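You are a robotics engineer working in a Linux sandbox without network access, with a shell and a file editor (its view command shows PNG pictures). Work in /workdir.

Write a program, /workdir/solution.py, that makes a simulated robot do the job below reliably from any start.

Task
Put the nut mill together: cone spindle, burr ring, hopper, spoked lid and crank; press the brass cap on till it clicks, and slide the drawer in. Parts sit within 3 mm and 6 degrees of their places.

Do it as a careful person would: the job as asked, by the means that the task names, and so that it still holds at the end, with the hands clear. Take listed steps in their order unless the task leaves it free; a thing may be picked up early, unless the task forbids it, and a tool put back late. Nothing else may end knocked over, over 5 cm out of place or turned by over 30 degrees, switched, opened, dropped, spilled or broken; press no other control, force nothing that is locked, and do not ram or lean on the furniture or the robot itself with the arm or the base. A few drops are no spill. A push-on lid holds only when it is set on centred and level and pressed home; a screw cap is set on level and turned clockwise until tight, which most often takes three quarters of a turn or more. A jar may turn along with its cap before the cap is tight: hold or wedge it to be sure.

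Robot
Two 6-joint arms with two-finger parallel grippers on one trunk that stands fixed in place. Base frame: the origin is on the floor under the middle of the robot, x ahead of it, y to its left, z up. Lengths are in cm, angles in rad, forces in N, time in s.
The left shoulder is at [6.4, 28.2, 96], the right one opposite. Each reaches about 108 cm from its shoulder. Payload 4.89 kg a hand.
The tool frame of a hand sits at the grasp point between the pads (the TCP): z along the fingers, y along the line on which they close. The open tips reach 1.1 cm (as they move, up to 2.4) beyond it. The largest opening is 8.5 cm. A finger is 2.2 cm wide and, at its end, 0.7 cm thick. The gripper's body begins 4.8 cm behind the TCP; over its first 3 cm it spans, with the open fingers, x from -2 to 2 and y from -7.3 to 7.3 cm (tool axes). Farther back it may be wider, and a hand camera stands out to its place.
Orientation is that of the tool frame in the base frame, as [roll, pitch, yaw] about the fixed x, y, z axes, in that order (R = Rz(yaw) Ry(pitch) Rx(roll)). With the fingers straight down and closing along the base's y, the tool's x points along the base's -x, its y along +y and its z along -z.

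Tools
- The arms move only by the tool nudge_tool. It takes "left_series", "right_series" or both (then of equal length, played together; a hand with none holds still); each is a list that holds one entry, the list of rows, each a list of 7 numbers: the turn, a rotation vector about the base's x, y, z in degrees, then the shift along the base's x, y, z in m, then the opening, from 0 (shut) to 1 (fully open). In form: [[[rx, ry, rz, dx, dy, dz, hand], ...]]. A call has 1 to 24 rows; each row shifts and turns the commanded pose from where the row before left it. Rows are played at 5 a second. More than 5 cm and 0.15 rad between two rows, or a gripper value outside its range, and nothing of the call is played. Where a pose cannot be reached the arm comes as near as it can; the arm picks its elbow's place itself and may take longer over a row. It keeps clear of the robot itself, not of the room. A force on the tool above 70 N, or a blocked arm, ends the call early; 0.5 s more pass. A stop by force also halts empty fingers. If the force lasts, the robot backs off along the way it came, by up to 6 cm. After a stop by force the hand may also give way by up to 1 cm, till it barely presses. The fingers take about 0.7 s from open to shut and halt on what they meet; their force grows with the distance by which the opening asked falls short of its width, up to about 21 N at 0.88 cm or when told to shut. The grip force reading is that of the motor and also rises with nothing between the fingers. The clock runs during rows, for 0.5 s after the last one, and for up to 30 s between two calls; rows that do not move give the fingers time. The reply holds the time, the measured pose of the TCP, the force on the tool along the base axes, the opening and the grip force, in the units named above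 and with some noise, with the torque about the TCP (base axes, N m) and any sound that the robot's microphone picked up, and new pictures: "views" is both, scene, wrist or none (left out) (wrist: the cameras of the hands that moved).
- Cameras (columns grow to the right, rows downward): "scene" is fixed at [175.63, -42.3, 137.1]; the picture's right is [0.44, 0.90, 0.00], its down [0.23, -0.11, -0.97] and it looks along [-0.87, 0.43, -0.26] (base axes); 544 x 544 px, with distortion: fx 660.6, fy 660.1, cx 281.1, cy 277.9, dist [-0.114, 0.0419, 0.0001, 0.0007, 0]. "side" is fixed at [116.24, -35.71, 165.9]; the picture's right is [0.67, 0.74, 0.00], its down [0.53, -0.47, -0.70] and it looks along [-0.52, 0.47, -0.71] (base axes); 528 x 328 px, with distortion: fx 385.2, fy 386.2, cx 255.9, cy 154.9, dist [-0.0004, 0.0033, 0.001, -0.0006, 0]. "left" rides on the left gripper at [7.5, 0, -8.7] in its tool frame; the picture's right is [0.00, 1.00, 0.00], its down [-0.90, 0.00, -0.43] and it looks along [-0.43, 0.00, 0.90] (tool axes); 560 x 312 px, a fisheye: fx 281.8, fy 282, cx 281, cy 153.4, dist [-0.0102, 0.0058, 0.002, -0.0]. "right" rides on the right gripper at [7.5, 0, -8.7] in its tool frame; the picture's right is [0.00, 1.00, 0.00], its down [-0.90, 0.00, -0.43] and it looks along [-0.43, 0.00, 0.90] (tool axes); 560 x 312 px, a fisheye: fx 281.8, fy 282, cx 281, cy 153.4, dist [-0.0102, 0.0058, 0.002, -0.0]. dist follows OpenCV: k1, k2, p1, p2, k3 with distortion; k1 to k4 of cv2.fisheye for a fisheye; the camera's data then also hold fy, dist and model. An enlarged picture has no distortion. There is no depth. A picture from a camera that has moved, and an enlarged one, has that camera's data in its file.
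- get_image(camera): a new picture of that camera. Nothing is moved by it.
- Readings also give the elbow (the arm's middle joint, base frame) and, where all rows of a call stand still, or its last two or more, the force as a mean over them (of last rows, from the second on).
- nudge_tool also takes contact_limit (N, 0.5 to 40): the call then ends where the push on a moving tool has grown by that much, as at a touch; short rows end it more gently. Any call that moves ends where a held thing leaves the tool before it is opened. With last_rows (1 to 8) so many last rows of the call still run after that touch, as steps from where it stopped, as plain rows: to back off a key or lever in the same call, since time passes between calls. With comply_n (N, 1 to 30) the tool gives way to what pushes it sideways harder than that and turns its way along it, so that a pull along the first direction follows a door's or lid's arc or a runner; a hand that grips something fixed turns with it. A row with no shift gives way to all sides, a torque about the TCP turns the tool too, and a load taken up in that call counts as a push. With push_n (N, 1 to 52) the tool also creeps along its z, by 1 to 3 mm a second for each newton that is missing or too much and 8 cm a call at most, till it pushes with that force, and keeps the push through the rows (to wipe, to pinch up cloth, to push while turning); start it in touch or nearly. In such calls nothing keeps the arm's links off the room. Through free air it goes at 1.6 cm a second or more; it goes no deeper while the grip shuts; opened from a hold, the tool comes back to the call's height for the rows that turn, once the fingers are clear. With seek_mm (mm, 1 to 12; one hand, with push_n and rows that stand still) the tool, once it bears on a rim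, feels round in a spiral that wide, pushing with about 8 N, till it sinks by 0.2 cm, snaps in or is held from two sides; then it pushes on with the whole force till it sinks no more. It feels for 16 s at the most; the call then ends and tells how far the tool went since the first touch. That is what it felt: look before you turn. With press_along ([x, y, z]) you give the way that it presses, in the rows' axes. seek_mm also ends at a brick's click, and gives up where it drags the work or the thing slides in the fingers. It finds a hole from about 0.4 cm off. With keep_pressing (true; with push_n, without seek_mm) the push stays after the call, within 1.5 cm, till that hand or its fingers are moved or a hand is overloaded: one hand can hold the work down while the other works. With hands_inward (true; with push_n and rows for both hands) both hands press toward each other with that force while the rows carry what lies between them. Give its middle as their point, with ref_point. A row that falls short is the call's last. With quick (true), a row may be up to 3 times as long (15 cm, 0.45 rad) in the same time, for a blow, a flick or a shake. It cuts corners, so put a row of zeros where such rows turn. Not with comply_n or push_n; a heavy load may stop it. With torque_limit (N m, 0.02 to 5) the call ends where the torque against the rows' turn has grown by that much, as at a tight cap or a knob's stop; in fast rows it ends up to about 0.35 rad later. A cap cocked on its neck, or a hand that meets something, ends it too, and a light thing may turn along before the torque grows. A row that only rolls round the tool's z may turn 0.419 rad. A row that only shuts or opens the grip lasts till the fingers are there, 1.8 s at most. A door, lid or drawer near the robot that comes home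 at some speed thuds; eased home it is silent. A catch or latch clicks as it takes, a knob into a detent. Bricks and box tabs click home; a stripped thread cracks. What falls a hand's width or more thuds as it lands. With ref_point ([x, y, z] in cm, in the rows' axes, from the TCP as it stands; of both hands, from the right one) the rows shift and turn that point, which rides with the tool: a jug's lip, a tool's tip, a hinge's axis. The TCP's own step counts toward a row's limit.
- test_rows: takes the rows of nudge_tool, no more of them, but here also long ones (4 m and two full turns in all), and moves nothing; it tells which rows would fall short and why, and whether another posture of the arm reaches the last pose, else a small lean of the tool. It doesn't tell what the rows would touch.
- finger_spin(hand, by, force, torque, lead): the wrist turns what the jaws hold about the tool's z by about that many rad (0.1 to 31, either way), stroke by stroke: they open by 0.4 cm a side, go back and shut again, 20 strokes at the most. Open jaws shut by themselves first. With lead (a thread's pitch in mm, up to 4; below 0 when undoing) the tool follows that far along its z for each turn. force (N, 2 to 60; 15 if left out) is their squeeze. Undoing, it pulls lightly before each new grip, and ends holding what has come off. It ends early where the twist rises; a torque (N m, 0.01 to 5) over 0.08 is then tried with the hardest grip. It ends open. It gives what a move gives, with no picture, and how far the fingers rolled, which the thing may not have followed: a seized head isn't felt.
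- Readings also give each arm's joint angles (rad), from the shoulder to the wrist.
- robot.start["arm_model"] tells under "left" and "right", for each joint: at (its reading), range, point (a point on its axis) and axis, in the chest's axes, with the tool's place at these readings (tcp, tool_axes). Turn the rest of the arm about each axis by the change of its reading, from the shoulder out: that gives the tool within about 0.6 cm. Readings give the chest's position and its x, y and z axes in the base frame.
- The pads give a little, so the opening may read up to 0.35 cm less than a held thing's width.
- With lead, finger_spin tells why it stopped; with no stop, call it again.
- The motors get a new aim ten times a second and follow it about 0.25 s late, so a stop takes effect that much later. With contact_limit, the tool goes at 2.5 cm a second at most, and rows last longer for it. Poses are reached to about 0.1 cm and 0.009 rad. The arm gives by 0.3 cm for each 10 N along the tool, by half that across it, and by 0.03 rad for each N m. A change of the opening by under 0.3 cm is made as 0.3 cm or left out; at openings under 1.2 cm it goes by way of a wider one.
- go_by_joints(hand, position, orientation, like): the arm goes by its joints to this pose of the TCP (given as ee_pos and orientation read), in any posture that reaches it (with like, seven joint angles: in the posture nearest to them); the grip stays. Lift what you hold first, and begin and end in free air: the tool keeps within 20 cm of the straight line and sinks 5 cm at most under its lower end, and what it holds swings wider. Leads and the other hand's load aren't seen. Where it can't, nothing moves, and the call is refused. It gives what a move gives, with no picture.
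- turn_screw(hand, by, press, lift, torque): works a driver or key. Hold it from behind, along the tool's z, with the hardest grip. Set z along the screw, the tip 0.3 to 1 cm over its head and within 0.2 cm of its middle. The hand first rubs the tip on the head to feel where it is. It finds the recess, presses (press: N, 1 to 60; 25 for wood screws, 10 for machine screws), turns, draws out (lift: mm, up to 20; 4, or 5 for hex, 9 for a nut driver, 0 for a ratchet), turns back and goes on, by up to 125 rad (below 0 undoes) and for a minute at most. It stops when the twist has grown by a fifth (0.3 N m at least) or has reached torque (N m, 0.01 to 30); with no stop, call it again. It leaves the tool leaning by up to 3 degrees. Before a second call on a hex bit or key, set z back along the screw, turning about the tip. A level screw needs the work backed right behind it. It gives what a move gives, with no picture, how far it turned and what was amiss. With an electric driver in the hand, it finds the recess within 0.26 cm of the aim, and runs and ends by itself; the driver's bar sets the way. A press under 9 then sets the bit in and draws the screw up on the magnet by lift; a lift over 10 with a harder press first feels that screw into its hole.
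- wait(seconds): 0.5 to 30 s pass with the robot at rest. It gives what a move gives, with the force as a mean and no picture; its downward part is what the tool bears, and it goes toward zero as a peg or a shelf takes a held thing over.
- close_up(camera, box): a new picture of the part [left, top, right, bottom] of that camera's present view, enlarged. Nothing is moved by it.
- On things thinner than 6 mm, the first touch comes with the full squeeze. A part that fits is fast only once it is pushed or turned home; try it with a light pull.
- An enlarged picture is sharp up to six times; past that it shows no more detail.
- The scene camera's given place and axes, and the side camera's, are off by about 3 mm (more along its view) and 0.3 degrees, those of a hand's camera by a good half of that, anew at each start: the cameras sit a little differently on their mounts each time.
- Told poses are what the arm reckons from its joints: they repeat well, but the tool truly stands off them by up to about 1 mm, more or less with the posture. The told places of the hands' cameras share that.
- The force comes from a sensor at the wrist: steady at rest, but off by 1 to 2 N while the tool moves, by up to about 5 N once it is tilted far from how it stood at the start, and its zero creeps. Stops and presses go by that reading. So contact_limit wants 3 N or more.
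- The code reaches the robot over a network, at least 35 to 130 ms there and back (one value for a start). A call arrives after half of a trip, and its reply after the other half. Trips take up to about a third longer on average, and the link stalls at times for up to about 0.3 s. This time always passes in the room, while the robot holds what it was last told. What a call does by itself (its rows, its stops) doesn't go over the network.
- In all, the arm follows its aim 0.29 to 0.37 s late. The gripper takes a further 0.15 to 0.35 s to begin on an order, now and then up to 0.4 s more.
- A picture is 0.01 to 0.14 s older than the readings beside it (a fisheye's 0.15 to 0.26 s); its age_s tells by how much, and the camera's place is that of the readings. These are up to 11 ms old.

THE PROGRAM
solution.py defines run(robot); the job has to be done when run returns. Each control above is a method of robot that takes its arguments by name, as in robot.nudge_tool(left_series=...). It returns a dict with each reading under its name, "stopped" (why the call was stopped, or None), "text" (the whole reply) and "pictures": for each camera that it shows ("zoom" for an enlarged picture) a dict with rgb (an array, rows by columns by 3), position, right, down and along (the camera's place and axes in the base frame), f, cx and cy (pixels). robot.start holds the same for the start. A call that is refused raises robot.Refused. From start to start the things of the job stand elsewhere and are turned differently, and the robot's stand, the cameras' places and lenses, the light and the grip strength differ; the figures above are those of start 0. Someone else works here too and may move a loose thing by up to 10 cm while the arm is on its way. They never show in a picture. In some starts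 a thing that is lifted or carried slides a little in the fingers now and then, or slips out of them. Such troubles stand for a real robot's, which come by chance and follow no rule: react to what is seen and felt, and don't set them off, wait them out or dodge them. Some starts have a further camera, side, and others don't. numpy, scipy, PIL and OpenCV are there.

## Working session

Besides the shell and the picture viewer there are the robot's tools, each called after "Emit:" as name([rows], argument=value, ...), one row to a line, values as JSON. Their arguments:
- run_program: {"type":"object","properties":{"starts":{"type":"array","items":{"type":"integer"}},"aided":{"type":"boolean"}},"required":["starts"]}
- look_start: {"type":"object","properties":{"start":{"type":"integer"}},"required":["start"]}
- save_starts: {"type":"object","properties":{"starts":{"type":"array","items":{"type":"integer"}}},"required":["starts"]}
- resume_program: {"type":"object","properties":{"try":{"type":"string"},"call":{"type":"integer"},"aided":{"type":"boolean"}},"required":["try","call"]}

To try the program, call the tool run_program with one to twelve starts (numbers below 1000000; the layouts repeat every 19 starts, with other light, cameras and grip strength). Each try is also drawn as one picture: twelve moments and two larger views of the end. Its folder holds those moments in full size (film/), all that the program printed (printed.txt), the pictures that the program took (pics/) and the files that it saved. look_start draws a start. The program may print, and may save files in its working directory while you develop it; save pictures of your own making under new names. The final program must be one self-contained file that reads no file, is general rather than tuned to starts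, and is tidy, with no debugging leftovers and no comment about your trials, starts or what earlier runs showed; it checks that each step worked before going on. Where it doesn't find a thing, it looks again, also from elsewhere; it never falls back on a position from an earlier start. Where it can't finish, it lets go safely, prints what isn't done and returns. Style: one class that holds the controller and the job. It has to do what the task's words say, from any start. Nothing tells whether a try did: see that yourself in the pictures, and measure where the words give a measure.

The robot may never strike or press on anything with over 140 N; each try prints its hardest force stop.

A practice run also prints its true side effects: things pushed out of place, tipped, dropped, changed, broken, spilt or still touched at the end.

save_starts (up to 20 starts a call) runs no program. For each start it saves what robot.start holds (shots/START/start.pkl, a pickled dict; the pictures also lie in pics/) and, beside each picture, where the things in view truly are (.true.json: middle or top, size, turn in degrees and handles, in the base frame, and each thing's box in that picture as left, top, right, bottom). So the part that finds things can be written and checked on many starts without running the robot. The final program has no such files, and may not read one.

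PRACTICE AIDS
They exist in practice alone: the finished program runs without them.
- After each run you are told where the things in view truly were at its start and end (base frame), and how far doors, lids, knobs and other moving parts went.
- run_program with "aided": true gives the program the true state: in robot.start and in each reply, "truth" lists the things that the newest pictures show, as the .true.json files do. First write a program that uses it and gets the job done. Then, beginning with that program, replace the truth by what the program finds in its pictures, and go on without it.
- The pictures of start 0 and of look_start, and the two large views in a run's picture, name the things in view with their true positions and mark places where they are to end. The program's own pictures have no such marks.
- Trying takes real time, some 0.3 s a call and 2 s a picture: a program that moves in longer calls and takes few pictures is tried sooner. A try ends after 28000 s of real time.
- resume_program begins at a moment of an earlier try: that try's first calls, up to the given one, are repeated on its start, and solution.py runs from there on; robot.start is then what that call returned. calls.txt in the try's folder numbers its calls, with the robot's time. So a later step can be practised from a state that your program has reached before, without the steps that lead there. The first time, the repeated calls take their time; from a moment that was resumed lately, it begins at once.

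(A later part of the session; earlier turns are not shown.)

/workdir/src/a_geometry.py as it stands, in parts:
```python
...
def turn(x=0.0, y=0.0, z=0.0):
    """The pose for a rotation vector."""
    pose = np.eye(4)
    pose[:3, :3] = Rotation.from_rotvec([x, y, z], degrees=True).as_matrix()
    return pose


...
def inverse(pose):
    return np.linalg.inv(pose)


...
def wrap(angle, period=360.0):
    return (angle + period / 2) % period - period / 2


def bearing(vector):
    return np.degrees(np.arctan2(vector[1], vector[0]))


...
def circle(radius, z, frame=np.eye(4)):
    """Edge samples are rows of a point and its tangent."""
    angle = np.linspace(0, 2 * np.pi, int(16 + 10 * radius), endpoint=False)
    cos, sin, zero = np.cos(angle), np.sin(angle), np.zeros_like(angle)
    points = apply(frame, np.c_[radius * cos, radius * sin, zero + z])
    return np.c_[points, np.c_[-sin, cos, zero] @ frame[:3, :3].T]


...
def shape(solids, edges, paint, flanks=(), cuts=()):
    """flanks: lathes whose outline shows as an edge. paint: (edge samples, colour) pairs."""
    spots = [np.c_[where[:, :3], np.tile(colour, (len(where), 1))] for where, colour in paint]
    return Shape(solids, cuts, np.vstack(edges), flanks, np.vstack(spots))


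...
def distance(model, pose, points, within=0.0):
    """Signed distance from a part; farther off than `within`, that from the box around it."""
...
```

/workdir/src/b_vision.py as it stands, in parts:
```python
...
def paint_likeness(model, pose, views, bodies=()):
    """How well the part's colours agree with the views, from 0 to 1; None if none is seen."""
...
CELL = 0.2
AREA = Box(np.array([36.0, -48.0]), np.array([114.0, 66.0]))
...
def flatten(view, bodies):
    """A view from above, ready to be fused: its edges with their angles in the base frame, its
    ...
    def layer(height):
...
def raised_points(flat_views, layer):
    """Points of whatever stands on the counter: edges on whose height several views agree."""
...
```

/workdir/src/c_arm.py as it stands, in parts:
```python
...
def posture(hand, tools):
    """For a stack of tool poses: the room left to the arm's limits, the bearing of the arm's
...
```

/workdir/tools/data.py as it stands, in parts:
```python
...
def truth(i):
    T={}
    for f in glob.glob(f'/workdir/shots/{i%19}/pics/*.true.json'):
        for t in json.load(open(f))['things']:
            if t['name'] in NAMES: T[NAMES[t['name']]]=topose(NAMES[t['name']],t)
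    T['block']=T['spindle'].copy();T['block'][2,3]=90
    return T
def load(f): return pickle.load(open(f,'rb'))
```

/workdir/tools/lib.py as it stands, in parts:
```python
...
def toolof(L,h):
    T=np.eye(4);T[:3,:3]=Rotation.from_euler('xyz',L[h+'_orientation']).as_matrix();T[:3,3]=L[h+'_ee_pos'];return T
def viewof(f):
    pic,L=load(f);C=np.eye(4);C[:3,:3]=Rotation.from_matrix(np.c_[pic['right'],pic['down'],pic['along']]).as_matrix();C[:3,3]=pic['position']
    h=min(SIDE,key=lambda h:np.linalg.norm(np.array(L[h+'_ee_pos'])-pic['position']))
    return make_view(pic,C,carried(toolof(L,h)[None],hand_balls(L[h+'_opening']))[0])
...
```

```bash
cd /workdir && cat src/b_vision.py
```

```text
# ---------------------------------------------------------------- measuring a part in pictures

# camera: its pose (x right, y down, z ahead). light: log of the colours. edges: per pixel, the
# edge's strength (0 to 1) times the cosine and sine of twice its normal's angle.
View = namedtuple("View", "camera focal centre light edges faint balls")
Fit = namedtuple("Fit", "pose support")


def make_view(picture, camera, balls):
    light = cv2.GaussianBlur(np.log(picture["rgb"].astype(np.float32) + 20), (0, 0), 1.1)
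    gx, gy = (cv2.Sobel(light, cv2.CV_32F, *order, scale=1 / 8) for order in ((1, 0), (0, 1)))
    doubled = np.dstack([(gx * gx - gy * gy).mean(axis=2), (2 * gx * gy).mean(axis=2)])
    power = np.linalg.norm(doubled, axis=2, keepdims=True)
    faint = max(2.5 * np.sqrt(np.median(power)), 0.006)
    return View(camera, picture["f"], np.array([picture["cx"], picture["cy"]]), light,
                (doubled / (power + faint ** 2)).astype(np.float32), faint, balls)


def project(view, points):
    local = apply(inverse(view.camera), points)
    return view.centre + view.focal * local[..., :2] / np.maximum(local[..., 2:], 0.1)


def in_frame(view, pixels):
    return ((pixels > 4) & (pixels < np.array(view.light.shape[1::-1]) - 5)).all(axis=-1)


def sample(image, pixels, border=cv2.BORDER_CONSTANT):
    return cv2.remap(image, pixels.astype(np.float32), None, cv2.INTER_LINEAR, borderMode=border)


def chroma(light):
    return np.diff(light, axis=-1)


def colour_likeness(found, wanted):
    return np.exp(-((found - wanted) ** 2).sum(axis=-1) / (2 * 0.16 ** 2))


def moved(frame, change):
    """The motion for a shift and a turn along the frame's axes."""
    return frame @ shift(*change[:3]) @ turn(*change[3:]) @ inverse(frame)


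def sight(view, edges, pose, frame):
    """Pixels and normals of edge samples, and how far each way of moving shifts them across."""
    points, tangents = apply(pose, edges[:, :3]), edges[:, 3:] @ pose[:3, :3].T
    pixels = project(view, points)
    normals = unit(project(view, points + 0.01 * tangents) - pixels) @ [[0, 1], [-1, 0]]
    slopes = [((project(view, apply(moved(frame, 0.01 * way), points)) - pixels) * normals).sum(1)
              for way in np.eye(6)]
    return pixels, normals, np.transpose(slopes) / 0.01


def samples_in_view(model, pose, view, bodies):
    edges = seen_edges(model, pose, view.camera[:3, 3], bodies, view.balls)
    points = apply(pose, edges[:, :3])
    end_on = np.abs((unit(points - view.camera[:3, 3]) * (edges[:, 3:] @ pose[:3, :3].T)).sum(1))
    return edges[in_frame(view, project(view, points)) & (end_on < 0.97)]


def best_on_grid(pose, frame, reach, view, edges):
    """Tries a grid of changes up to `reach`. Returns the best one and the reach left after it."""
    _, normals, slopes = sight(view, edges, pose, frame)
    rate = np.percentile(np.abs(slopes), 95, axis=0) + 1e-6
    step = 2.0
    while np.prod(2 * np.round(rate * reach / step) + 1) > 9000:
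        step *= 1.1
    counts = np.round(rate * reach / step).astype(int)
    axes = [np.arange(-n, n + 1) * step / r for n, r in zip(counts, rate)]
    changes = np.stack(np.meshgrid(*axes), axis=-1).reshape(-1, 6)
    turns = Rotation.from_rotvec(changes[:, 3:], degrees=True).as_matrix().transpose(0, 2, 1)
    local = inverse(frame) @ pose
    points = apply(local, edges[:, :3]) @ turns + changes[:, None, :3]
    pixels = project(view, apply(frame, points))
    ahead = project(view, apply(frame, points + 0.01 * edges[:, 3:] @ local[:3, :3].T @ turns))
    tx, ty = np.moveaxis(unit(ahead - pixels), -1, 0)
    field = sample(cv2.GaussianBlur(view.edges, (0, 0), 0.45 * step), pixels)
    score = (field[..., 0] * (ty * ty - tx * tx) - field[..., 1] * 2 * tx * ty).mean(axis=1)
    score *= 1 - 0.1 * ((changes / (reach + 1e-6)) ** 2).sum(axis=1)
    return changes[score.argmax()], np.minimum(reach, 1.3 * step / rate)


def nearest_edges(view, pixels, normals, window):
    """For each sample, the offset of the likeliest edge along its normal, and its weight."""
    across = np.arange(-int(2.5 * window) - 2, int(2.5 * window) + 3)
    tangents = normals @ [[0, 1], [-1, 0]]
    middle = pixels[:, None] + normals[:, None] * across[:, None]
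    profile = np.mean([sample(view.light, middle + tangents[:, None] * t, cv2.BORDER_REPLICATE)
                       for t in (-2, 0, 2)], axis=0)
    slope = np.sqrt((np.gradient(profile, axis=1) ** 2).mean(axis=2))
    before, here, after = slope[:, :-2], slope[:, 1:-1], slope[:, 2:]
    offsets = across[1:-1] + 0.5 * (after - before) / np.maximum(2 * here - before - after, 1e-6)
    weights = (here >= before) & (here > after)
    weights = weights * here ** 2 / (here ** 2 + view.faint ** 2)
    weights *= np.exp(-0.5 * (offsets / window) ** 2)
    pick = np.arange(len(pixels)), (weights * here ** 0.3).argmax(axis=1)
    return np.clip(offsets[pick], across[0], across[-1]), weights[pick]


def fit(model, pose, views, spread, frame=None, bodies=()):
    """Fits a part's pose to the edges in the views.

    spread: how far off the given pose may well be along and about the axes of `frame`, which is
    the part's own if left out. bodies: what else may hide it. The support is the share of the
    model's edges that is found in the pictures.
    """
    frame = pose if frame is None else frame
    spread = np.array(spread, float) + 1e-4
    change, reach = np.zeros(6), 2.5 * spread
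    for _ in range(2):
        now = moved(frame, change) @ pose
        edges = samples_in_view(model, now, views[0], bodies)
        if len(edges) < 12:
            return Fit(pose, 0.0)
        step, reach = best_on_grid(now, shift(*(frame[:3, :3] @ change[:3])) @ frame, reach,
                                   views[0], edges[::1 + len(edges) // 150])
        change += step
    for slack in (3, 3, 2, 2, 1.4, 1.4, 1, 1, 1):
        now, about = moved(frame, change) @ pose, shift(*(frame[:3, :3] @ change[:3])) @ frame
        if slack > 1:
            seen = [(view, samples_in_view(model, now, view, bodies)) for view in views]
            seen = [(view, edges) for view, edges in seen if len(edges)]
        if not seen:
            return Fit(pose, 0.0)
        normal, wish, found = np.diag(spread ** -2), -change / spread ** 2, []
        for view, edges in seen:
            pixels, normals, slopes = sight(view, edges, now, about)
            per_cm = np.median(np.linalg.norm(slopes[:, :3], axis=1))
            window = max(1.3, 0.025 * per_cm)
            offsets, weights = nearest_edges(view, pixels, normals, slack * window)
            found.append(weights)
            weighted = slopes.T * weights * min(1, 60 / len(edges)) / window ** 2
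            normal, wish = normal + weighted @ slopes, wish + weighted @ offsets
        change += np.linalg.solve(normal, wish)
    return Fit(moved(frame, change) @ pose, float((np.concatenate(found) > 0.3).mean()))


def paint_likeness(model, pose, views, bodies=()):
    """How well the part's colours agree with the views, from 0 to 1; None if none is seen."""
    points, found = apply(pose, model.paint[:, :3]), []
    for view in views:
        pixels = project(view, points)
        seen = in_frame(view, pixels)
        seen &= unhidden(points, view.camera[:3, 3], [(model, pose), *bodies], view.balls)
        colours = chroma(sample(view.light, pixels[None])[0])
        found += list(colour_likeness(colours, model.paint[:, 3:])[seen])
    return float(np.mean(found)) if found else None


# ---------------------------------------------------------------- finding things on the counter

CELL = 0.2
AREA = Box(np.array([36.0, -48.0]), np.array([114.0, 66.0]))
CELLS = tuple(np.round((AREA.high - AREA.low) / CELL).astype(int))
Layer = namedtuple("Layer", "edges colours counts")


def flatten(view, bodies):
    """A view from above, ready to be fused: its edges with their angles in the base frame, its
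    colours, and where neither the hand nor one of the bodies is in the way."""
    free = np.ones(view.light.shape[:2], np.float32)
    depths = apply(inverse(view.camera), view.balls[:, :3])[:, 2]
    for pixel, radius, depth in zip(project(view, view.balls[:, :3]), view.balls[:, 3], depths):
        if depth > radius:
            cv2.circle(free, pixel.astype(int), int(1.15 * view.focal * radius / depth + 4), 0, -1)
    for model, pose in bodies:
        corners = np.stack(np.meshgrid(*zip(*bounds(model))), axis=-1).reshape(-1, 3)
        hull = cv2.convexHull(project(view, apply(pose, corners)).astype(np.int32))
        cv2.fillConvexPoly(free, hull, 0)
    angle = 2 * np.radians(bearing(view.camera[:3, 0]))
    to_base = np.float32([[np.cos(angle), np.sin(angle)], [np.sin(angle), -np.cos(angle)]])
    edges = cv2.GaussianBlur(view.edges, (0, 0), 1.0) @ to_base
    return view, np.dstack([edges, chroma(view.light)]) * free[..., None], free


def fuser(flat_views):
    """Gives a function that lays the views over each other at a height above the counter.
    Edges add up only at their true height."""
    @lru_cache(maxsize=None)
    def layer(height):
        sums, counts = np.zeros((*CELLS[::-1], 4), np.float32), np.zeros(CELLS[::-1], np.float32)
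        grid = np.array([[CELL, 0, AREA.low[0]], [0, CELL, AREA.low[1]],
                         [0, 0, COUNTER + height], [0, 0, 1]])
        for view, image, free in flat_views:
            lens = np.c_[view.focal * np.eye(3)[:, :2], [*view.centre, 1]]
            warp = lens @ inverse(view.camera)[:3] @ grid
            for source, total in ((image, sums), (free, counts)):
                total += cv2.warpPerspective(source, warp, CELLS,
                                             flags=cv2.INTER_LINEAR | cv2.WARP_INVERSE_MAP)
        return Layer(sums[..., :2] / (counts[..., None] + 0.3),
                     sums[..., 2:] / (counts[..., None] + 1e-3), counts)
    return layer


def search(layer, model, rest, yaws, count=5):
    """The likeliest poses of a part that lies as `rest` but for its place and yaw, with scores."""
    overhead = 500 * UP
    edges = seen_edges(model, rest, overhead)
    edges = edges[np.abs(edges[:, 3:] @ rest[2, :3]) < 0.7]
    paint = model.paint[unhidden(apply(rest, model.paint[:, :3]), overhead, [(model, rest)])]
    edges, paint = edges[::1 + len(edges) // 110], paint[::1 + len(paint) // 24]
    (columns, rows), pad = CELLS, 75

    @lru_cache(maxsize=None)
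    def edge_map(height, way):
        doubled = -np.float32([np.cos(way * np.pi / 6), np.sin(way * np.pi / 6)])
        return np.pad(layer(height).edges @ doubled, pad)

    @lru_cache(maxsize=None)
    def colour_map(height, wanted):
        return np.pad(colour_likeness(layer(height).colours, np.float32(wanted)), pad)

    def response(kind, point, key):
        j, i = pad + np.round(point[:2] / CELL).astype(int)
        return kind(round(2 * point[2]) / 2, key)[i:i + rows, j:j + columns]

    best, best_yaw = np.full((rows, columns), -1.0), np.zeros((rows, columns))
    for yaw in yaws:
        pose = turn(z=yaw) @ rest
        form, colour = np.zeros((2, rows, columns), np.float32)
        for point, tangent in zip(apply(pose, edges[:, :3]), edges[:, 3:] @ pose[:3, :3].T):
            form += response(edge_map, point, round(bearing(tangent) / 15) % 12)
        for point, wanted in zip(apply(pose, paint[:, :3]), paint[:, 3:]):
            colour += response(colour_map, point, tuple(wanted))
        score = form / len(edges) * (0.2 + 0.8 * colour / len(paint))
        best_yaw[score > best] = yaw
        best = np.maximum(best, score)
    found = []
    for _ in range(count):
        i, j = np.unravel_index(best.argmax(), best.shape)
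        place = AREA.low + CELL * np.array([j, i])
        found.append((best[i, j], shift(*place, COUNTER) @ turn(z=best_yaw[i, j]) @ rest))
        cv2.circle(best, (int(j), int(i)), int(2.5 / CELL), -1, -1)
    return found


def raised_points(flat_views, layer):
    """Points of whatever stands on the counter: edges on whose height several views agree."""
    heights = np.r_[-90, -60, -40, -25, -15, -8, -3, np.arange(0, 13, 0.5)]
    voxels = []
    for view, image, _ in flat_views:
        v, u = 2 * np.array(np.nonzero(np.linalg.norm(image[::2, ::2, :2], axis=2) > 0.3))
        if not 0 < len(u) < 32000:
            continue
        own = image[v, u, :2]
        rays = np.c_[(np.c_[u, v] - view.centre) / view.focal, u * 0 + 1] @ view.camera[:3, :3].T
        eye, scores, points = view.camera[:3, 3], [], []
        for height in heights:
            points.append(eye + rays * ((COUNTER + height - eye[2]) / rays[:, 2:]))
            cells = ((points[-1][:, :2] - AREA.low) / CELL)[None]
            count = sample(layer(height).counts, cells)[0]
            others = sample(layer(height).edges, cells)[0] * (count[:, None] + 0.3) - own
            scores.append((others * unit(own)).sum(axis=1) / (count + 0.5) * (count > 1.5))
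        scores = np.array(scores)
        level = (scores - 0.006 * np.maximum(heights, 0)[:, None]).argmax(axis=0)
        pick = level, np.arange(len(u))
        apart = np.abs(heights[:, None] - heights[level]) > 2
        sure = (heights[level] >= 1) & (scores[pick] > 0.2)
        sure &= scores[pick] > 1.35 * (scores * apart).max(axis=0)
        voxels.append(np.unique(np.round(np.array(points)[pick][sure] / 0.5), axis=0) * 0.5)
    voxels, votes = np.unique(np.vstack(voxels), axis=0, return_counts=True)
    voxels = voxels[votes >= 3]
    neighbours = cKDTree(voxels).query_ball_point(voxels, 1.2, return_length=True)
    return voxels[neighbours >= 4]
```

```bash
cd /workdir && cat src/c_arm.py && cat dev/base.py && cat tools/lib.py && cat tools/data.py && cat mk.sh && cat dev/e4.py
```

```text
# ---------------------------------------------------------------- the arm and the hand

ARM_BASE = np.array([6.0, 42.0, 96.0])
UPPER_ARM, FOREARM, WRIST_OFFSET, WRIST_LINK, HAND_LENGTH = 42.5, 39.2, 13.4, 10.0, 24.2
FULL_OPENING = 8.5
CAMERA_AT = np.array([7.5, 0.0, -8.7])
CAMERA_TILT = 25.5


def hand_turn(heading, tilt):
    """Fingers down with the camera toward `heading`, then swung that way by `tilt`."""
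    return turn(z=heading) @ turn(y=-tilt) @ turn(x=180)


def tip_reach(opening):
    """How far the fingertips stand out beyond the TCP."""
    return np.sqrt(5.7 ** 2 - (opening / 2 - 0.47) ** 2) - 3.23


def hand_balls(opening):
    """Balls (x, y, z, radius) in the tool frame that fill out the hand."""
    w, tip = opening / 2, tip_reach(opening)
    balls = [(x, w + 0.4, tip - z, 0.45) for x in (-0.7, 0, 0.7) for z in (0.4, 1.1, 1.9, 2.7, 3.5)]
    balls += [(x, w + 0.85, tip - z, 0.65) for x in (-0.35, 0.35) for z in (1.3, 2.4, 3.5)]
    for t in np.linspace(0, 1, 5):
        inner = np.array([w + 0.8, tip - 4.6]) * (1 - t) + np.array([1.3, -7.7]) * t
        outer = np.array([w + 1.8 + 3.6 * t, tip - 4.3 - 4.2 * t])
        if opening > 4:
            outer[0] -= (w - 2) * t
        balls += [(x, *inner, 0.8) for x in (-1.2, 0, 1.2)] + [(x, *outer, 0.85) for x in (-0.6, 0.6)]
    balls += [(0, 1.9, -6.8, 2.0), (0, 4.3, -7.8, 1.5)]
    balls += [(x, -y, z, r) for x, y, z, r in balls]
    balls += [(0, 0, -6.8, 2.0), (8.0, 0, -9.9, 1.9), (5.3, 0, -11.0, 0.9)]
    return np.array(balls + [(0, 0, -z, 4.1) for z in (11.5, 15, 19, 23, 27)])


def posture(hand, tools):
    """For a stack of tool poses: the room left to the arm's limits, the bearing of the arm's
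    plane, and balls along its wrist and forearm. The room is below zero out of reach."""
    base = ARM_BASE * [1, SIDE[hand], 1]
    x_axis, z_axis = tools[:, :3, 0], tools[:, :3, 2]
    wrist = tools[:, :3, 3] - HAND_LENGTH * z_axis - base
    out = np.maximum(np.hypot(wrist[:, 0], wrist[:, 1]), WRIST_OFFSET)
    swing = np.arctan2(wrist[:, 1], wrist[:, 0]) + SIDE[hand] * np.arcsin(WRIST_OFFSET / out)
    ahead = np.c_[np.cos(swing), np.sin(swing), 0 * swing]
    across = np.cross(UP, ahead)
    link = unit(np.cross(z_axis, across))
    end = wrist - WRIST_LINK * link + SIDE[hand] * WRIST_OFFSET * across
    span = np.linalg.norm(end, axis=1)
    cos = (UPPER_ARM ** 2 + span ** 2 - FOREARM ** 2) / (2 * UPPER_ARM * span)
    rise = np.arctan2(end[:, 2], (end * ahead).sum(axis=1)) + np.arccos(np.clip(cos, -1, 1))
    elbow = UPPER_ARM * (np.cos(rise)[:, None] * ahead + np.sin(rise)[:, None] * UP)
    roll = np.degrees(np.arccos(np.clip(-(x_axis * link).sum(axis=1), -1, 1)))
    room = np.min([UPPER_ARM + FOREARM - 0.8 - span, span - 24, (171 - roll) / 3,
                   (0.85 - np.abs((z_axis * across).sum(axis=1))) * 40], axis=0)
    joint = wrist - WRIST_LINK * link
    centres = [wrist - link * t for t in (5, 10, 12)] + [(joint + end) / 2, end]
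    centres += [end + (elbow - end) * t for t in (0.15, 0.3, 0.5)]
    centres = np.stack(centres, axis=1) + base
    return room, np.degrees(swing), np.concatenate([centres, 0 * centres[..., :1] + 4.6], axis=2)


def carried(tools, balls):
    """The balls' places for a stack of tool poses."""
    centres = balls[:, :3] @ tools[:, :3, :3].transpose(0, 2, 1) + tools[:, None, :3, 3]
    return np.concatenate([centres, 0 * centres[..., :1] + balls[:, 3:]], axis=2)


def between(hand, start, end, fractions):
    """Tool poses along a straight move that turns the way round that the wrist can go."""
    ends = np.array([start, end])
    swing = posture(hand, ends)[1] + 180
    heading = swing + wrap(np.array([bearing(pose[:3, 1]) + 90 for pose in ends]) - swing)
    first, last = (turn(z=-h) @ pose for h, pose in zip(heading, ends))
    rest = turn_between(first, last)
    tools = np.array([turn(z=heading[0] + t * (heading[1] - heading[0])) @ turn(*rest * t) @ first
                      for t in fractions])
    tools[:, :3, 3] = start[:3, 3] + np.outer(fractions, end[:3, 3] - start[:3, 3])
    return tools


import numpy as np, cv2, pickle, time
from scipy.spatial.transform import Rotation as Rot
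DOWN=np.diag([-1.,1.,-1.])
def rz(a): return Rot.from_euler('z',a,degrees=True).as_matrix()
def ry(a): return Rot.from_euler('y',a,degrees=True).as_matrix()
def rx(a): return Rot.from_euler('x',a,degrees=True).as_matrix()
class B:
    def __init__(s,robot):
        s.r=robot; s.last=robot.start; s.open={h:min(1,robot.start[h+'_opening']/8.5) for h in('left','right')}; s.truth={}; s.n=0
        s.note(robot.start)
    def note(s,rep):
        if 'left_ee_pos' in rep or 'right_ee_pos' in rep:
            s.last={**s.last,**rep}
        tr=rep.get('truth')
        if tr:
            for t in (tr['things'] if isinstance(tr,dict) else tr): s.truth[t['name']]=t
        return rep
    def pose(s,h):
        return np.array(s.last[h+'_ee_pos'],float),Rot.from_euler('xyz',s.last[h+'_orientation']).as_matrix()
    def rows(s,h,p,R=None,op=None,step=4.0,rstep=0.13):
        p0,R0=s.pose(h)
        if R is None: R=R0
        if op is not None: s.open[h]=op
        d=np.array(p,float)-p0; rv=Rot.from_matrix(R@R0.T).as_rotvec()
        n=max(1,int(np.ceil(max(np.linalg.norm(d)/step,np.linalg.norm(rv)/rstep))))
        return [[*np.degrees(rv/n).tolist(),*(d/n/100).tolist(),s.open[h]] for i in range(n)]
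    def play(s,h,rows,**k):
        k.setdefault('views','none')
        for i in range(0,len(rows),24):
            rep=s.note(s.r.nudge_tool(**{h+'_series':[rows[i:i+24]]},**k))
            if rep['stopped']: print('STOP',rep['stopped']); break
        return rep
    def go(s,h,p,R=None,op=None,step=4.0,rstep=0.13,**k):
        return s.play(h,s.rows(h,p,R,op,step,rstep),**k)
    def hold(s,h,n=2,op=None,**k):
        if op is not None: s.open[h]=op
        return s.play(h,[[0,0,0,0,0,0,s.open[h]]]*n,**k)
    def save(s,name,pic):
        pickle.dump((pic,{k:v for k,v in s.last.items() if k not in('pictures','text')}),open(name+'.pkl','wb'))
    def state(s,h,tag=''):
        L=s.last
        print(tag,h,'t',L['time'],'p',L[h+'_ee_pos'],'o',L[h+'_orientation'],'F',L[h+'_contact_force'],'T',L[h+'_wrist_torque'],'op',L[h+'_opening'],L[h+'_finger_force'])
def project(pic,P):
    P=np.atleast_2d(P)-pic['position']
    x,y,z=P@pic['right'],P@pic['down'],P@pic['along']
    a,b=x/z,y/z
    d=pic.get('dist'); m=pic.get('model')
    if m=='fisheye':
        r=np.hypot(x,y)+1e-12; th=np.arctan2(r,z); t2=th*th
        td=th*(1+t2*(d[0]+t2*(d[1]+t2*(d[2]+t2*d[3]))))
        a,b=x/r*td,y/r*td
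    elif d is not None:
        r2=a*a+b*b; k=1+r2*(d[0]+r2*(d[1]+r2*d[4]))
        a,b=a*k+2*d[2]*a*b+d[3]*(r2+2*a*a), b*k+d[2]*(r2+2*b*b)+2*d[3]*a*b
    return np.c_[pic['cx']+pic['f']*a,pic['cy']+pic.get('fy',pic['f'])*b]
import sys,time; sys.path.insert(0,'/workdir/tools')
from data import *
for f in ('a_geometry','b_vision','c_arm'): exec(open(f'/workdir/src/{f}.py').read())
np.set_printoptions(precision=2,suppress=True,linewidth=170)
def toolof(L,h):
    T=np.eye(4);T[:3,:3]=Rotation.from_euler('xyz',L[h+'_orientation']).as_matrix();T[:3,3]=L[h+'_ee_pos'];return T
def viewof(f):
    pic,L=load(f);C=np.eye(4);C[:3,:3]=Rotation.from_matrix(np.c_[pic['right'],pic['down'],pic['along']]).as_matrix();C[:3,3]=pic['position']
    h=min(SIDE,key=lambda h:np.linalg.norm(np.array(L[h+'_ee_pos'])-pic['position']))
    return make_view(pic,C,carried(toolof(L,h)[None],hand_balls(L[h+'_opening']))[0])
def rgb(v): return np.clip(np.exp(v.light)-20,0,255).astype(np.uint8)[...,::-1].copy()
def overlay(v,items,im=None,bodies=()):
    im=rgb(v) if im is None else im
    for m,p in items:
        e=samples_in_view(m,p,v,bodies)
        for u,w in project(v,apply(p,e[:,:3])): cv2.circle(im,(int(round(u*16)),int(round(w*16))),14,(0,255,0),-1,cv2.LINE_AA,4)
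    return im
def tile(ims,cols,out,s=1):
    ims=[cv2.resize(i,(560,560)) for i in ims]
    while len(ims)%cols: ims.append(np.zeros_like(ims[0]))
    a=np.vstack([np.hstack(ims[i:i+cols]) for i in range(0,len(ims),cols)])
    cv2.imwrite(out,cv2.resize(a,None,fx=s,fy=s,interpolation=cv2.INTER_AREA))
YAWS=dict(case=range(0,180,5),block=range(0,90,6),ring=range(0,180,15),hopper=[0],lid=[0],crank=range(0,360,4),cap=[0],drawer=range(0,360,4))
import pickle,json,glob,numpy as np
NAMES={'nut mill case':'case','cone spindle':'spindle','burr ring':'ring','hopper':'hopper','spoked lid':'lid','crank':'crank','mill drawer':'drawer','brass cap':'cap'}
def Rz(a):
    a=np.radians(a);T=np.eye(4);T[:2,:2]=[[np.cos(a),-np.sin(a)],[np.sin(a),np.cos(a)]];return T
def topose(n,t):
    yaw=t['yaw']-(90 if n in('case','drawer','ring') else 0)
    T=Rz(yaw);T[:3,3]=t['centre'];T[2,3]=t['foot_top_z'][0]
    if n=='crank':T[:3,3]-=4.05*T[:3,0]
    if n=='drawer':T[:3,3]-=1.85*T[:3,0]
    return T
def truth(i):
    T={}
    for f in glob.glob(f'/workdir/shots/{i%19}/pics/*.true.json'):
        for t in json.load(open(f))['things']:
            if t['name'] in NAMES: T[NAMES[t['name']]]=topose(NAMES[t['name']],t)
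    T['block']=T['spindle'].copy();T['block'][2,3]=90
    return T
def load(f): return pickle.load(open(f,'rb'))
#!/bin/bash
cat "$@" > /workdir/solution.py
def handR(psi,th): return rz(psi)@ry(-th)@np.diag([1.,-1,-1])
def run(robot):
    b=B(robot)
    CAM=np.array([7.5,0,-8.7])
    k=0
    for h,sg,ys in (('left',1,[42,26,10]),('right',-1,[-28,-12,4])):
        o='right' if h=='left' else 'left'
        if h=='left': b.go(o,[38,-48,124],DOWN,1)
        else:
            b.go(o,[45,40,122],handR(-150,0)); b.go(o,[38,48,124],DOWN,1)
        b.go(h,[48,sg*30,122],handR(-sg*130,10),1)
        R=handR(-sg*60,25.5)
        for j,x in enumerate((52,67,82)):
            for y in (ys if j%2==0 else ys[::-1]):
                b.go(h,np.array([x,y,130])-R@CAM,R,step=4.8,rstep=.145); b.hold(h,1)
                if abs(b.pose(h)[0]-np.array([x,y,130])+R@CAM).max()>.3: print('short',h,x,y,b.pose(h)[0]+R@CAM)
                rep=robot.close_up(camera=h,box=[128,0,434,306]); b.save('s%02d'%k,rep['pictures']['zoom']); k+=1
            if j==1:
                for op in (0,.5,1):
                    b.hold(h,1,op); b.hold(h,2)
                    w={0:50,.5:90,1:150}[op]
                    rep=robot.close_up(camera=h,box=[281-w,max(0,min(312-2*w,225-w)),281+w,min(312,225+w)]); b.save('f_%s_%d'%(h,op*10),rep['pictures']['zoom'])
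```

View /workdir/start0/pics/000_side.png

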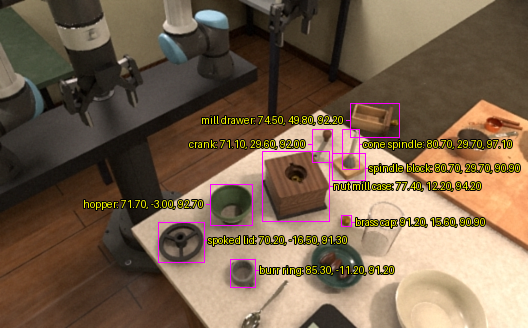

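```bash
cd /workdir && ls runs runs/003_start13 runs/004_start13 runs/006_start13 runs/007_start8 && python3 tools/tile.py /tmp/f.png 3 runs/007_start8/f_left_*.pkl runs/007_start3/f_right_*.pkl; cat tools/tile.py; cat tools/meas.py
```

```text
runs:
002_start4
003_start13
004_start13
006_start13
007_start10
007_start3
007_start6
007_start8

runs/003_start13:
calls.txt
cap.pkl
cap_full.pkl
case_obl.pkl
case_obl_full.pkl
case_top.pkl
case_top_full.pkl
crank.pkl
crank_full.pkl
drawer.pkl
drawer_full.pkl
film
film.png
hopper.pkl
hopper_full.pkl
lid.pkl
lid_full.pkl
pics
printed.txt
ring.pkl
ring_full.pkl
solution.py
spindle.pkl
spindle_full.pkl

runs/004_start13:
calls.txt
cap_side.pkl
cap_under.pkl
crank_side.pkl
crank_under.pkl
drawer_side.pkl
film
film.png
hopper_side.pkl
hopper_under.pkl
lid_side.pkl
lid_under.pkl
pics
printed.txt
ring_side.pkl
ring_under.pkl
solution.py
spindle_side.pkl
spindle_under.pkl

runs/006_start13:
bore1.pkl
bore2.pkl
calls.txt
film
film.png
fing0.pkl
fing10.pkl
fing5.pkl
hand.pkl
pics
printed.txt
slot.pkl
solution.py

runs/007_start8:
calls.txt
f_left_0.pkl
f_left_10.pkl
f_left_5.pkl
f_right_0.pkl
f_right_10.pkl
f_right_5.pkl
film
film.png
pics
printed.txt
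s00.pkl
s01.pkl
s02.pkl
s03.pkl
s04.pkl
s05.pkl
s06.pkl
s07.pkl
s08.pkl
s09.pkl
s10.pkl
s11.pkl
s12.pkl
s13.pkl
s14.pkl
s15.pkl
s16.pkl
s17.pkl
solution.py
import sys,pickle,cv2,numpy as np
out,cols=sys.argv[1],int(sys.argv[2]); ims=[]
for f in sys.argv[3:]:
    if f.endswith('.pkl'): im=pickle.load(open(f,'rb'))[0]['rgb'][...,::-1].copy()
    else: im=cv2.imread(f)
    cv2.putText(im,f.split('/')[-1][:-4],(4,14),0,0.5,(0,0,255),1)
    ims.append(im)
H=max(i.shape[0] for i in ims);W=max(i.shape[1] for i in ims)
ims=[cv2.copyMakeBorder(i,0,H-i.shape[0],0,W-i.shape[1],0) for i in ims]
while len(ims)%cols: ims.append(np.zeros_like(ims[0]))
cv2.imwrite(out,np.vstack([np.hstack(ims[i:i+cols]) for i in range(0,len(ims),cols)]))
import pickle,numpy as np
def load(f): return pickle.load(open(f,'rb'))
def ray(pic,u,v): return pic['along']+(u-pic['cx'])/pic['f']*pic['right']+(v-pic['cy'])/pic['f']*pic['down']
def hit(pic,u,v,ax,val):
    d=ray(pic,u,v); return pic['position']+d*(val-pic['position'][ax])/d[ax]
```

View /tmp/f.png

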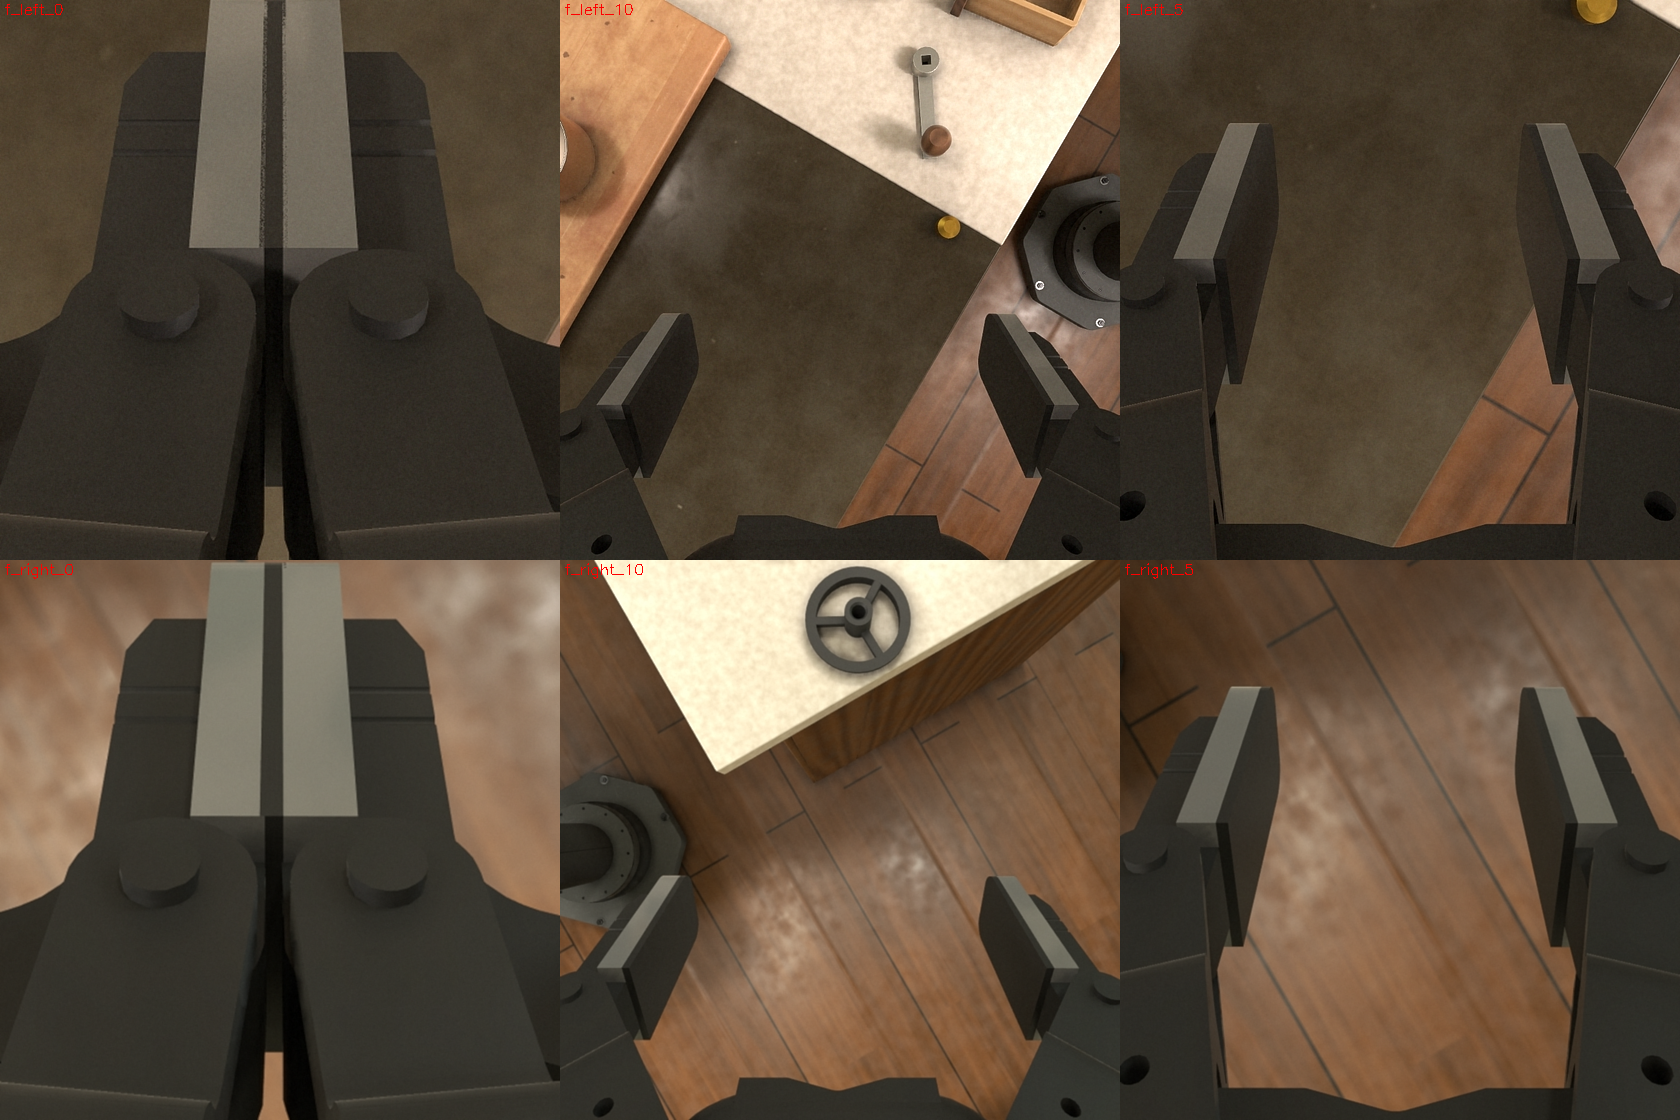

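```bash
cd /workdir && cat > /tmp/t1.py <<'EOF'
exec(open('/workdir/tools/lib.py').read())
for i in list(range(19)):
    S=load(f'shots/{i}/start.pkl'); T=truth(i)
    out=[]
    for h in SIDE:
        p=S['pictures'][h]; C=np.eye(4);C[:3,:3]=np.c_[p['right'],p['down'],p['along']];C[:3,3]=p['position']
        M=inverse(toolof(S,h))@C
        out.append((M[:3,3].round(1),round(np.degrees(np.arctan2(-M[0,2],M[2,2])),1),round(p['f']),round(p['cx']),round(p['cy']),p['rgb'].shape[:2]))
    print(i,'case',T['case'][:2,3],round(bearing(T['case'][:3,0])),out[0],out[1][2:5])
S=load('shots/0/start.pkl'); print(S.keys()); print({k:v for k,v in S['pictures']['left'].items() if k!='rgb'})
pic,L=load('runs/007_start8/s00.pkl'); print({k:v for k,v in pic.items() if k!='rgb'})
import json; J=json.load(open('shots/0/pics/000_side.true.json')); print(J.keys()); print([ (t['name'],t['centre'],t['size']) for t in J['things']])
EOF
python3 /tmp/t1.py
```

```text
0 case [77.4 12.2] 64 (array([ 7.5,  0. , -8.8]), np.float64(25.5), 282, 281, 153, (312, 560)) (282, 281, 153)
1 case [80.  14.3] -174 (array([ 7.5, -0. , -8.8]), np.float64(25.6), 282, 281, 153, (312, 560)) (282, 281, 153)
2 case [76.1  8. ] -164 (array([ 7.5,  0. , -8.8]), np.float64(25.5), 282, 281, 153, (312, 560)) (282, 281, 153)
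3 case [78.4 19.8] 83 (array([ 7.5, -0.1, -8.8]), np.float64(25.5), 282, 281, 153, (312, 560)) (282, 281, 153)
4 case [73.7  7.1] -172 (array([ 7.5,  0.1, -8.8]), np.float64(25.5), 282, 281, 153, (312, 560)) (282, 281, 153)
5 case [69.3  6.2] 172 (array([ 7.6, -0. , -8.8]), np.float64(25.4), 282, 281, 153, (312, 560)) (282, 281, 153)
6 case [82.5  4.7] -179 (array([ 7.5,  0.1, -8.8]), np.float64(25.4), 282, 281, 153, (312, 560)) (282, 281, 153)
7 case [78.9 14.5] 177 (array([ 7.6, -0. , -8.8]), np.float64(25.4), 282, 281, 153, (312, 560)) (282, 281, 153)
8 case [75.7 -3.6] 3 (array([ 7.6, -0. , -8.7]), np.float64(25.6), 282, 281, 153, (312, 560)) (282, 281, 153)
9 case [64.  2.] -180 (array([ 7.4, -0. , -8.8]), np.float64(25.5), 282, 281, 153, (312, 560)) (282, 281, 153)
10 case [67.1 12.3] 161 (array([ 7.5,  0. , -8.8]), np.float64(25.4), 282, 281, 153, (312, 560)) (282, 281, 153)
11 case [60.4 -3. ] 82 (array([ 7.5, -0.1, -8.8]), np.float64(25.4), 282, 281, 153, (312, 560)) (282, 281, 153)
12 case [69.7  6.5] -144 (array([ 7.6,  0. , -8.8]), np.float64(25.6), 282, 281, 153, (312, 560)) (282, 281, 153)
13 case [63.9  4.7] 177 (array([ 7.6, -0. , -8.8]), np.float64(25.5), 282, 281, 153, (312, 560)) (282, 281, 153)
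14 case [71.3 -6.5] 165 (array([ 7.5, -0. , -8.8]), np.float64(25.6), 282, 281, 153, (312, 560)) (282, 281, 153)
15 case [64.7 -2.8] 74 (array([ 7.5,  0. , -8.8]), np.float64(25.4), 282, 281, 153, (312, 560)) (282, 281, 153)
16 case [87.7 17.7] -176 (array([ 7.5, -0. , -8.8]), np.float64(25.5), 282, 281, 153, (312, 560)) (282, 281, 153)
17 case [77.9 17.6] 80 (array([ 7.5, -0. , -8.8]), np.float64(25.5), 282, 281, 153, (312, 560)) (282, 281, 153)
18 case [68.3 -3.3] -158 (array([ 7.6, -0. , -8.8]), np.float64(25.6), 282, 281, 153, (312, 560)) (282, 281, 153)
dict_keys(['stopped', 'text', 'time', 'left_ee_pos', 'left_orientation', 'left_contact_force', 'left_wrist_torque', 'left_opening', 'left_finger_force', 'left_joint angles', 'left_elbow', 'right_ee_pos', 'right_orientation', 'right_contact_force', 'right_wrist_torque', 'right_opening', 'right_finger_force', 'right_joint angles', 'right_elbow', 'chest position', 'chest axes', 'pictures', 'arm_model'])
{'position': array([ 49.19,  30.26, 127.7 ]), 'right': array([ 0.,  1., -0.]), 'down': array([ 0.9 , -0.  ,  0.43]), 'along': array([ 0.43, -0.  , -0.9 ]), 'f': 281.8, 'cx': 281.0, 'cy': 153.4, 'fy': 282.0, 'dist': array([-0.01,  0.01,  0.  , -0.  ]), 'model': 'fisheye', 'age_s': 0.233}
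{'position': array([ 52.01,  41.86, 130.08]), 'right': array([-0.87, -0.5 , -0.  ]), 'down': array([-0.5 ,  0.87, -0.  ]), 'along': array([ 0., -0., -1.]), 'f': 407.7, 'cx': 279.8, 'cy': 280.8, 'age_s': 0.239}
dict_keys(['time_s', 'things'])
[('nut mill case', [77.4, 12.2, 94.2], [12.8, 12.8, 8.5]), ('cone spindle', [80.7, 29.7, 97.1], [3.5, 3.5, 13.2]), ('burr ring', [85.3, -11.2, 91.2], [6.6, 5.2, 2.4]), ('hopper', [71.7, -3.0, 92.7], [9.9, 9.9, 5.5]), ('spoked lid', [70.2, -16.5, 91.3], [10.0, 10.0, 2.6]), ('crank', [71.1, 29.6, 92.0], [10.6, 2.6, 4.0]), ('mill drawer', [74.5, 49.8, 92.2], [9.2, 13.1, 4.4]), ('brass cap', [91.2, 15.6, 90.9], [2.1, 2.1, 1.8]), ('spindle block', [80.7, 29.7, 90.9], [6.4, 6.4, 1.8])]
```

```bash
cd /workdir && python3 - <<'EOF'
import re
p='src/b_vision.py'; s=open(p).read()
s=s.replace('''def fuser(flat_views):''','''def cell_grid(height):
    """Maps a cell's (column, row, 1) to its place. Below the counter, the cells grow with depth."""
    scale = max(1, 1 - height / 40)
    x, y = (AREA.low + AREA.high + scale * (AREA.low - AREA.high)) / 2
    return np.array([[scale * CELL, 0, x], [0, scale * CELL, y], [0, 0, COUNTER + height], [0, 0, 1]])


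def fuser(flat_views):''')
s=s.replace('''        grid = np.array([[CELL, 0, AREA.low[0]], [0, CELL, AREA.low[1]],
                         [0, 0, COUNTER + height], [0, 0, 1]])
''','')
s=s.replace("warp = lens @ inverse(view.camera)[:3] @ grid","warp = lens @ inverse(view.camera)[:3] @ cell_grid(height)")
s=s.replace('''            cells = ((points[-1][:, :2] - AREA.low) / CELL)[None]
''','''            grid = cell_grid(height)
            cells = ((points[-1][:, :2] - grid[:2, 2]) / grid[0, 0])[None]
''')
open(p,'w').write(s)
EOF
cat > /tmp/t2.py <<'EOF'
exec(open('/workdir/tools/lib.py').read())
print([load(f'shots/{i}/start.pkl')['chest position'] for i in (0,1,2,3,19,27,38,46)])
err=[]
for f in sorted(glob.glob('runs/00[3467]*/*.pkl')):
    pic,L=load(f)
    for h in SIDE:
        room,swing,balls=posture(h,toolof(L,h)[None])
        err.append((wrap(swing[0]-np.degrees(L[h+'_joint angles'][0])),room[0]))
err=np.array(err);print(np.percentile(err,[0,5,50,95,100],axis=0))
ims=[]
for st in (8,3,10,6):
    V=[viewof(f'runs/007_start{st}/s{k:02d}.pkl') for k in range(18)]
    T=truth(st); t=time.process_time()
    flat=[flatten(v,[(SHAPES['case'],T['case'])]) for v in V]; layer=fuser(flat)
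    P=raised_points(flat,layer); print(st,len(P),time.process_time()-t)
    col=layer(0).colours; im=np.zeros((*col.shape[:2],3),np.uint8)+ (np.linalg.norm(layer(0).edges,axis=2)*300).clip(0,160).astype(np.uint8)[...,None]
    keep=np.min([distance(SHAPES[n],T[n],P,1) for n in T],axis=0)>0.9
    for p in P[keep]:
        c=cv2.applyColorMap(np.uint8([[(p[2]-90)*20]]),cv2.COLORMAP_JET)[0,0].tolist()
        cv2.circle(im,tuple(((p[:2]-AREA.low)/CELL).astype(int)),1,c,-1)
    ims.append(im[::-1])
    hyp=[paint_likeness(SHAPES['case']._replace(paint=SHAPES['case'].paint[-20:]),T['case']@turn(z=a),V) for a in (0,180)]; print(hyp)
cv2.imwrite('/tmp/c.png',np.hstack(ims))
EOF
python3 /tmp/t2.py
```

```text
[[-0.01, -0.0, 95.99], [0.01, 0.01, 95.99], [0.0, -0.01, 96.01], [0.02, -0.01, 96.01], [0.01, 0.0, 96.0], [0.01, 0.01, 96.0], [-0.01, -0.0, 96.0], [0.01, -0.0, 96.0]]
[[-64.23  -1.89]
 [-28.73  -1.27]
 [  0.03  21.07]
 [ 69.43  25.23]
 [ 71.22  28.44]]
8 4035 20.118521669
[None, None]
3 3011 14.307081425999996
[None, None]
10 4529 13.611986529000006
[None, None]
6 2985 11.567838668000007
[None, None]
```

```bash
cd /workdir && cat > /tmp/t3.py <<'EOF'
exec(open('/workdir/tools/lib.py').read())
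for f in sorted(glob.glob('runs/007_start8/s*.pkl'))[::3]+sorted(glob.glob('runs/004*/*.pkl'))[::3]:
    pic,L=load(f)
    for h in SIDE:
        room,swing,balls=posture(h,toolof(L,h)[None])
        print(f[-12:],h,np.round(swing,1),np.round(room,1),np.degrees(L[h+'_joint angles']).round(0),L[h+'_elbow'],(balls[0,4,:3]+2*(balls[0,-1,:3]-balls[0,4,:3])))
print(load('shots/0/start.pkl')['arm_model']['left'])
EOF
python3 /tmp/t3.py
```

```text
art8/s00.pkl left [35.6] [16.8] [-36. -14.   0.  98.  81.  65.  83.] [-1.89, 35.49, 137.22] [ -2.33  36.03 137.25]
art8/s00.pkl right [-34.9] [25.1] [-35. -24.   0.  94.  70.  90. -35.] [-7.7, -31.6, 134.89] [ -8.08 -32.17 134.88]
art8/s03.pkl left [-7.2] [13.8] [  7.  10.   0.  79. 106.  70. 130.] [13.5, 40.4, 137.79] [ 13.6   41.05 137.8 ]
art8/s03.pkl right [-34.9] [25.1] [-35. -24.   0.  94.  70.  90. -35.] [-7.7, -31.6, 134.89] [ -8.08 -32.17 134.88]
art8/s06.pkl left [20.5] [7.3] [-21.  29.   0.  51.  85.  65. 101.] [25.41, 48.5, 133.3] [ 25.12  49.14 133.28]
art8/s06.pkl right [-34.9] [25.1] [-35. -24.   0.  94.  70.  90. -35.] [-7.7, -31.6, 134.89] [ -8.08 -32.18 134.88]
art8/s09.pkl left [34.7] [25.2] [-35. -24.   0.  94.  70.  90. -35.] [-7.71, 31.59, 134.9] [ -8.16  32.2  134.86]
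art8/s09.pkl right [-16.6] [17.3] [-17. -17.   0. 102.  92.  65. 105.] [-5.42, -37.91, 136.7] [ -5.58 -38.56 136.75]
art8/s12.pkl left [34.7] [25.2] [-35. -24.   0.  94.  70.  90. -35.] [-7.7, 31.6, 134.89] [ -8.16  32.19 134.85]
art8/s12.pkl right [20.4] [9.3] [ 20.  20.   0.  69. 108.  74. 143.] [19.07, -36.41, 136.01] [ 19.36 -37.04 136.04]
art8/s15.pkl left [34.7] [25.2] [-35. -24.   0.  94.  70.  90. -35.] [-7.7, 31.59, 134.9] [ -8.15  32.19 134.85]
art8/s15.pkl right [-9.2] [8.5] [ -9.  27.   0.  55.  92.  66. 113.] [25.17, -44.4, 133.8] [ 25.11 -45.09 133.83]
cap_side.pkl left [-27.3] [4.9] [ 27.  26.   0.  43.  69.  90. -62.] [22.3, 32.8, 134.1] [ 22.64  33.4  134.15]
cap_side.pkl right [-10.2] [-1.5] [ -10.    2.    0.   87.   70.   27. -112.] [7.79, -41.6, 138.49] [  7.68 -42.3  138.47]
nk_under.pkl left [-6.9] [-0.3] [  7.   7.   0.  91. 110.  31. -76.] [11.19, 40.71, 138.2] [ 11.29  41.36 138.16]
nk_under.pkl right [-10.2] [-1.5] [ -10.    2.    0.   87.   70.   27. -112.] [7.79, -41.6, 138.49] [  7.68 -42.3  138.47]
er_under.pkl left [10.3] [-1.7] [ -10.    2.    0.   87.   69.   27. -113.] [7.91, 41.59, 138.5] [  7.75  42.32 138.46]
er_under.pkl right [5.5] [-0.4] [  6.   6.   0.  90. 106.  31. -79.] [10.49, -40.89, 138.29] [ 10.63 -41.56 138.25]
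ing_side.pkl left [10.3] [-1.7] [ -10.    2.    0.   87.   69.   27. -113.] [7.91, 41.59, 138.5] [  7.75  42.32 138.46]
ing_side.pkl right [27.4] [4.5] [ 27.  27.   0.  42.  69.  90. -62.] [22.61, -32.6, 133.99] [ 22.89 -33.25 134.  ]
le_under.pkl left [-4.1] [-0.5] [  4.   5.   0.  89. 102.  30. -81.] [9.9, 41.01, 138.28] [  9.95  41.72 138.32]
le_under.pkl right [-10.2] [-1.5] [ -10.    2.    0.   87.   70.   27. -112.] [7.79, -41.6, 138.49] [  7.68 -42.3  138.47]
{'at': [-0.03264, 0.03246, 0.0, 1.41965, 1.45211, 1.5701, -0.03264], 'range': [[-2.96706, 2.96706], [-1.65806, 1.95477], [0.0, 0.0], [0.03491, 2.86234], [-1.15192, 4.76475], [-2.96706, 2.96706], [-3.05433, 3.05433]], 'point': [[6.0, 42.0, 0.0], [6.45, 28.21, 0.0], [6.45, 28.21, 0.0], [7.4, 41.35, 42.48], [46.31, 42.61, 47.12], [46.72, 29.92, 47.12], [56.72, 30.24, 37.12]], 'axis': [[0.0, 0.0, -1.0], [-0.0326, 0.9995, 0.0], [0.0, 0.0, 0.0], [-0.0326, 0.9995, 0.0], [0.0326, -0.9995, 0.0], [0.9995, 0.0326, 0.0], [0.0, 0.0006, 1.0]], 'slides': [False, False, False, False, False, False, False], 'tcp': [56.72, 30.23, 22.91], 'tool_axes': [[-1.0, 0.0001, 0.0], [0.0001, 1.0, -0.0006], [0.0, -0.0006, -1.0]]}
```

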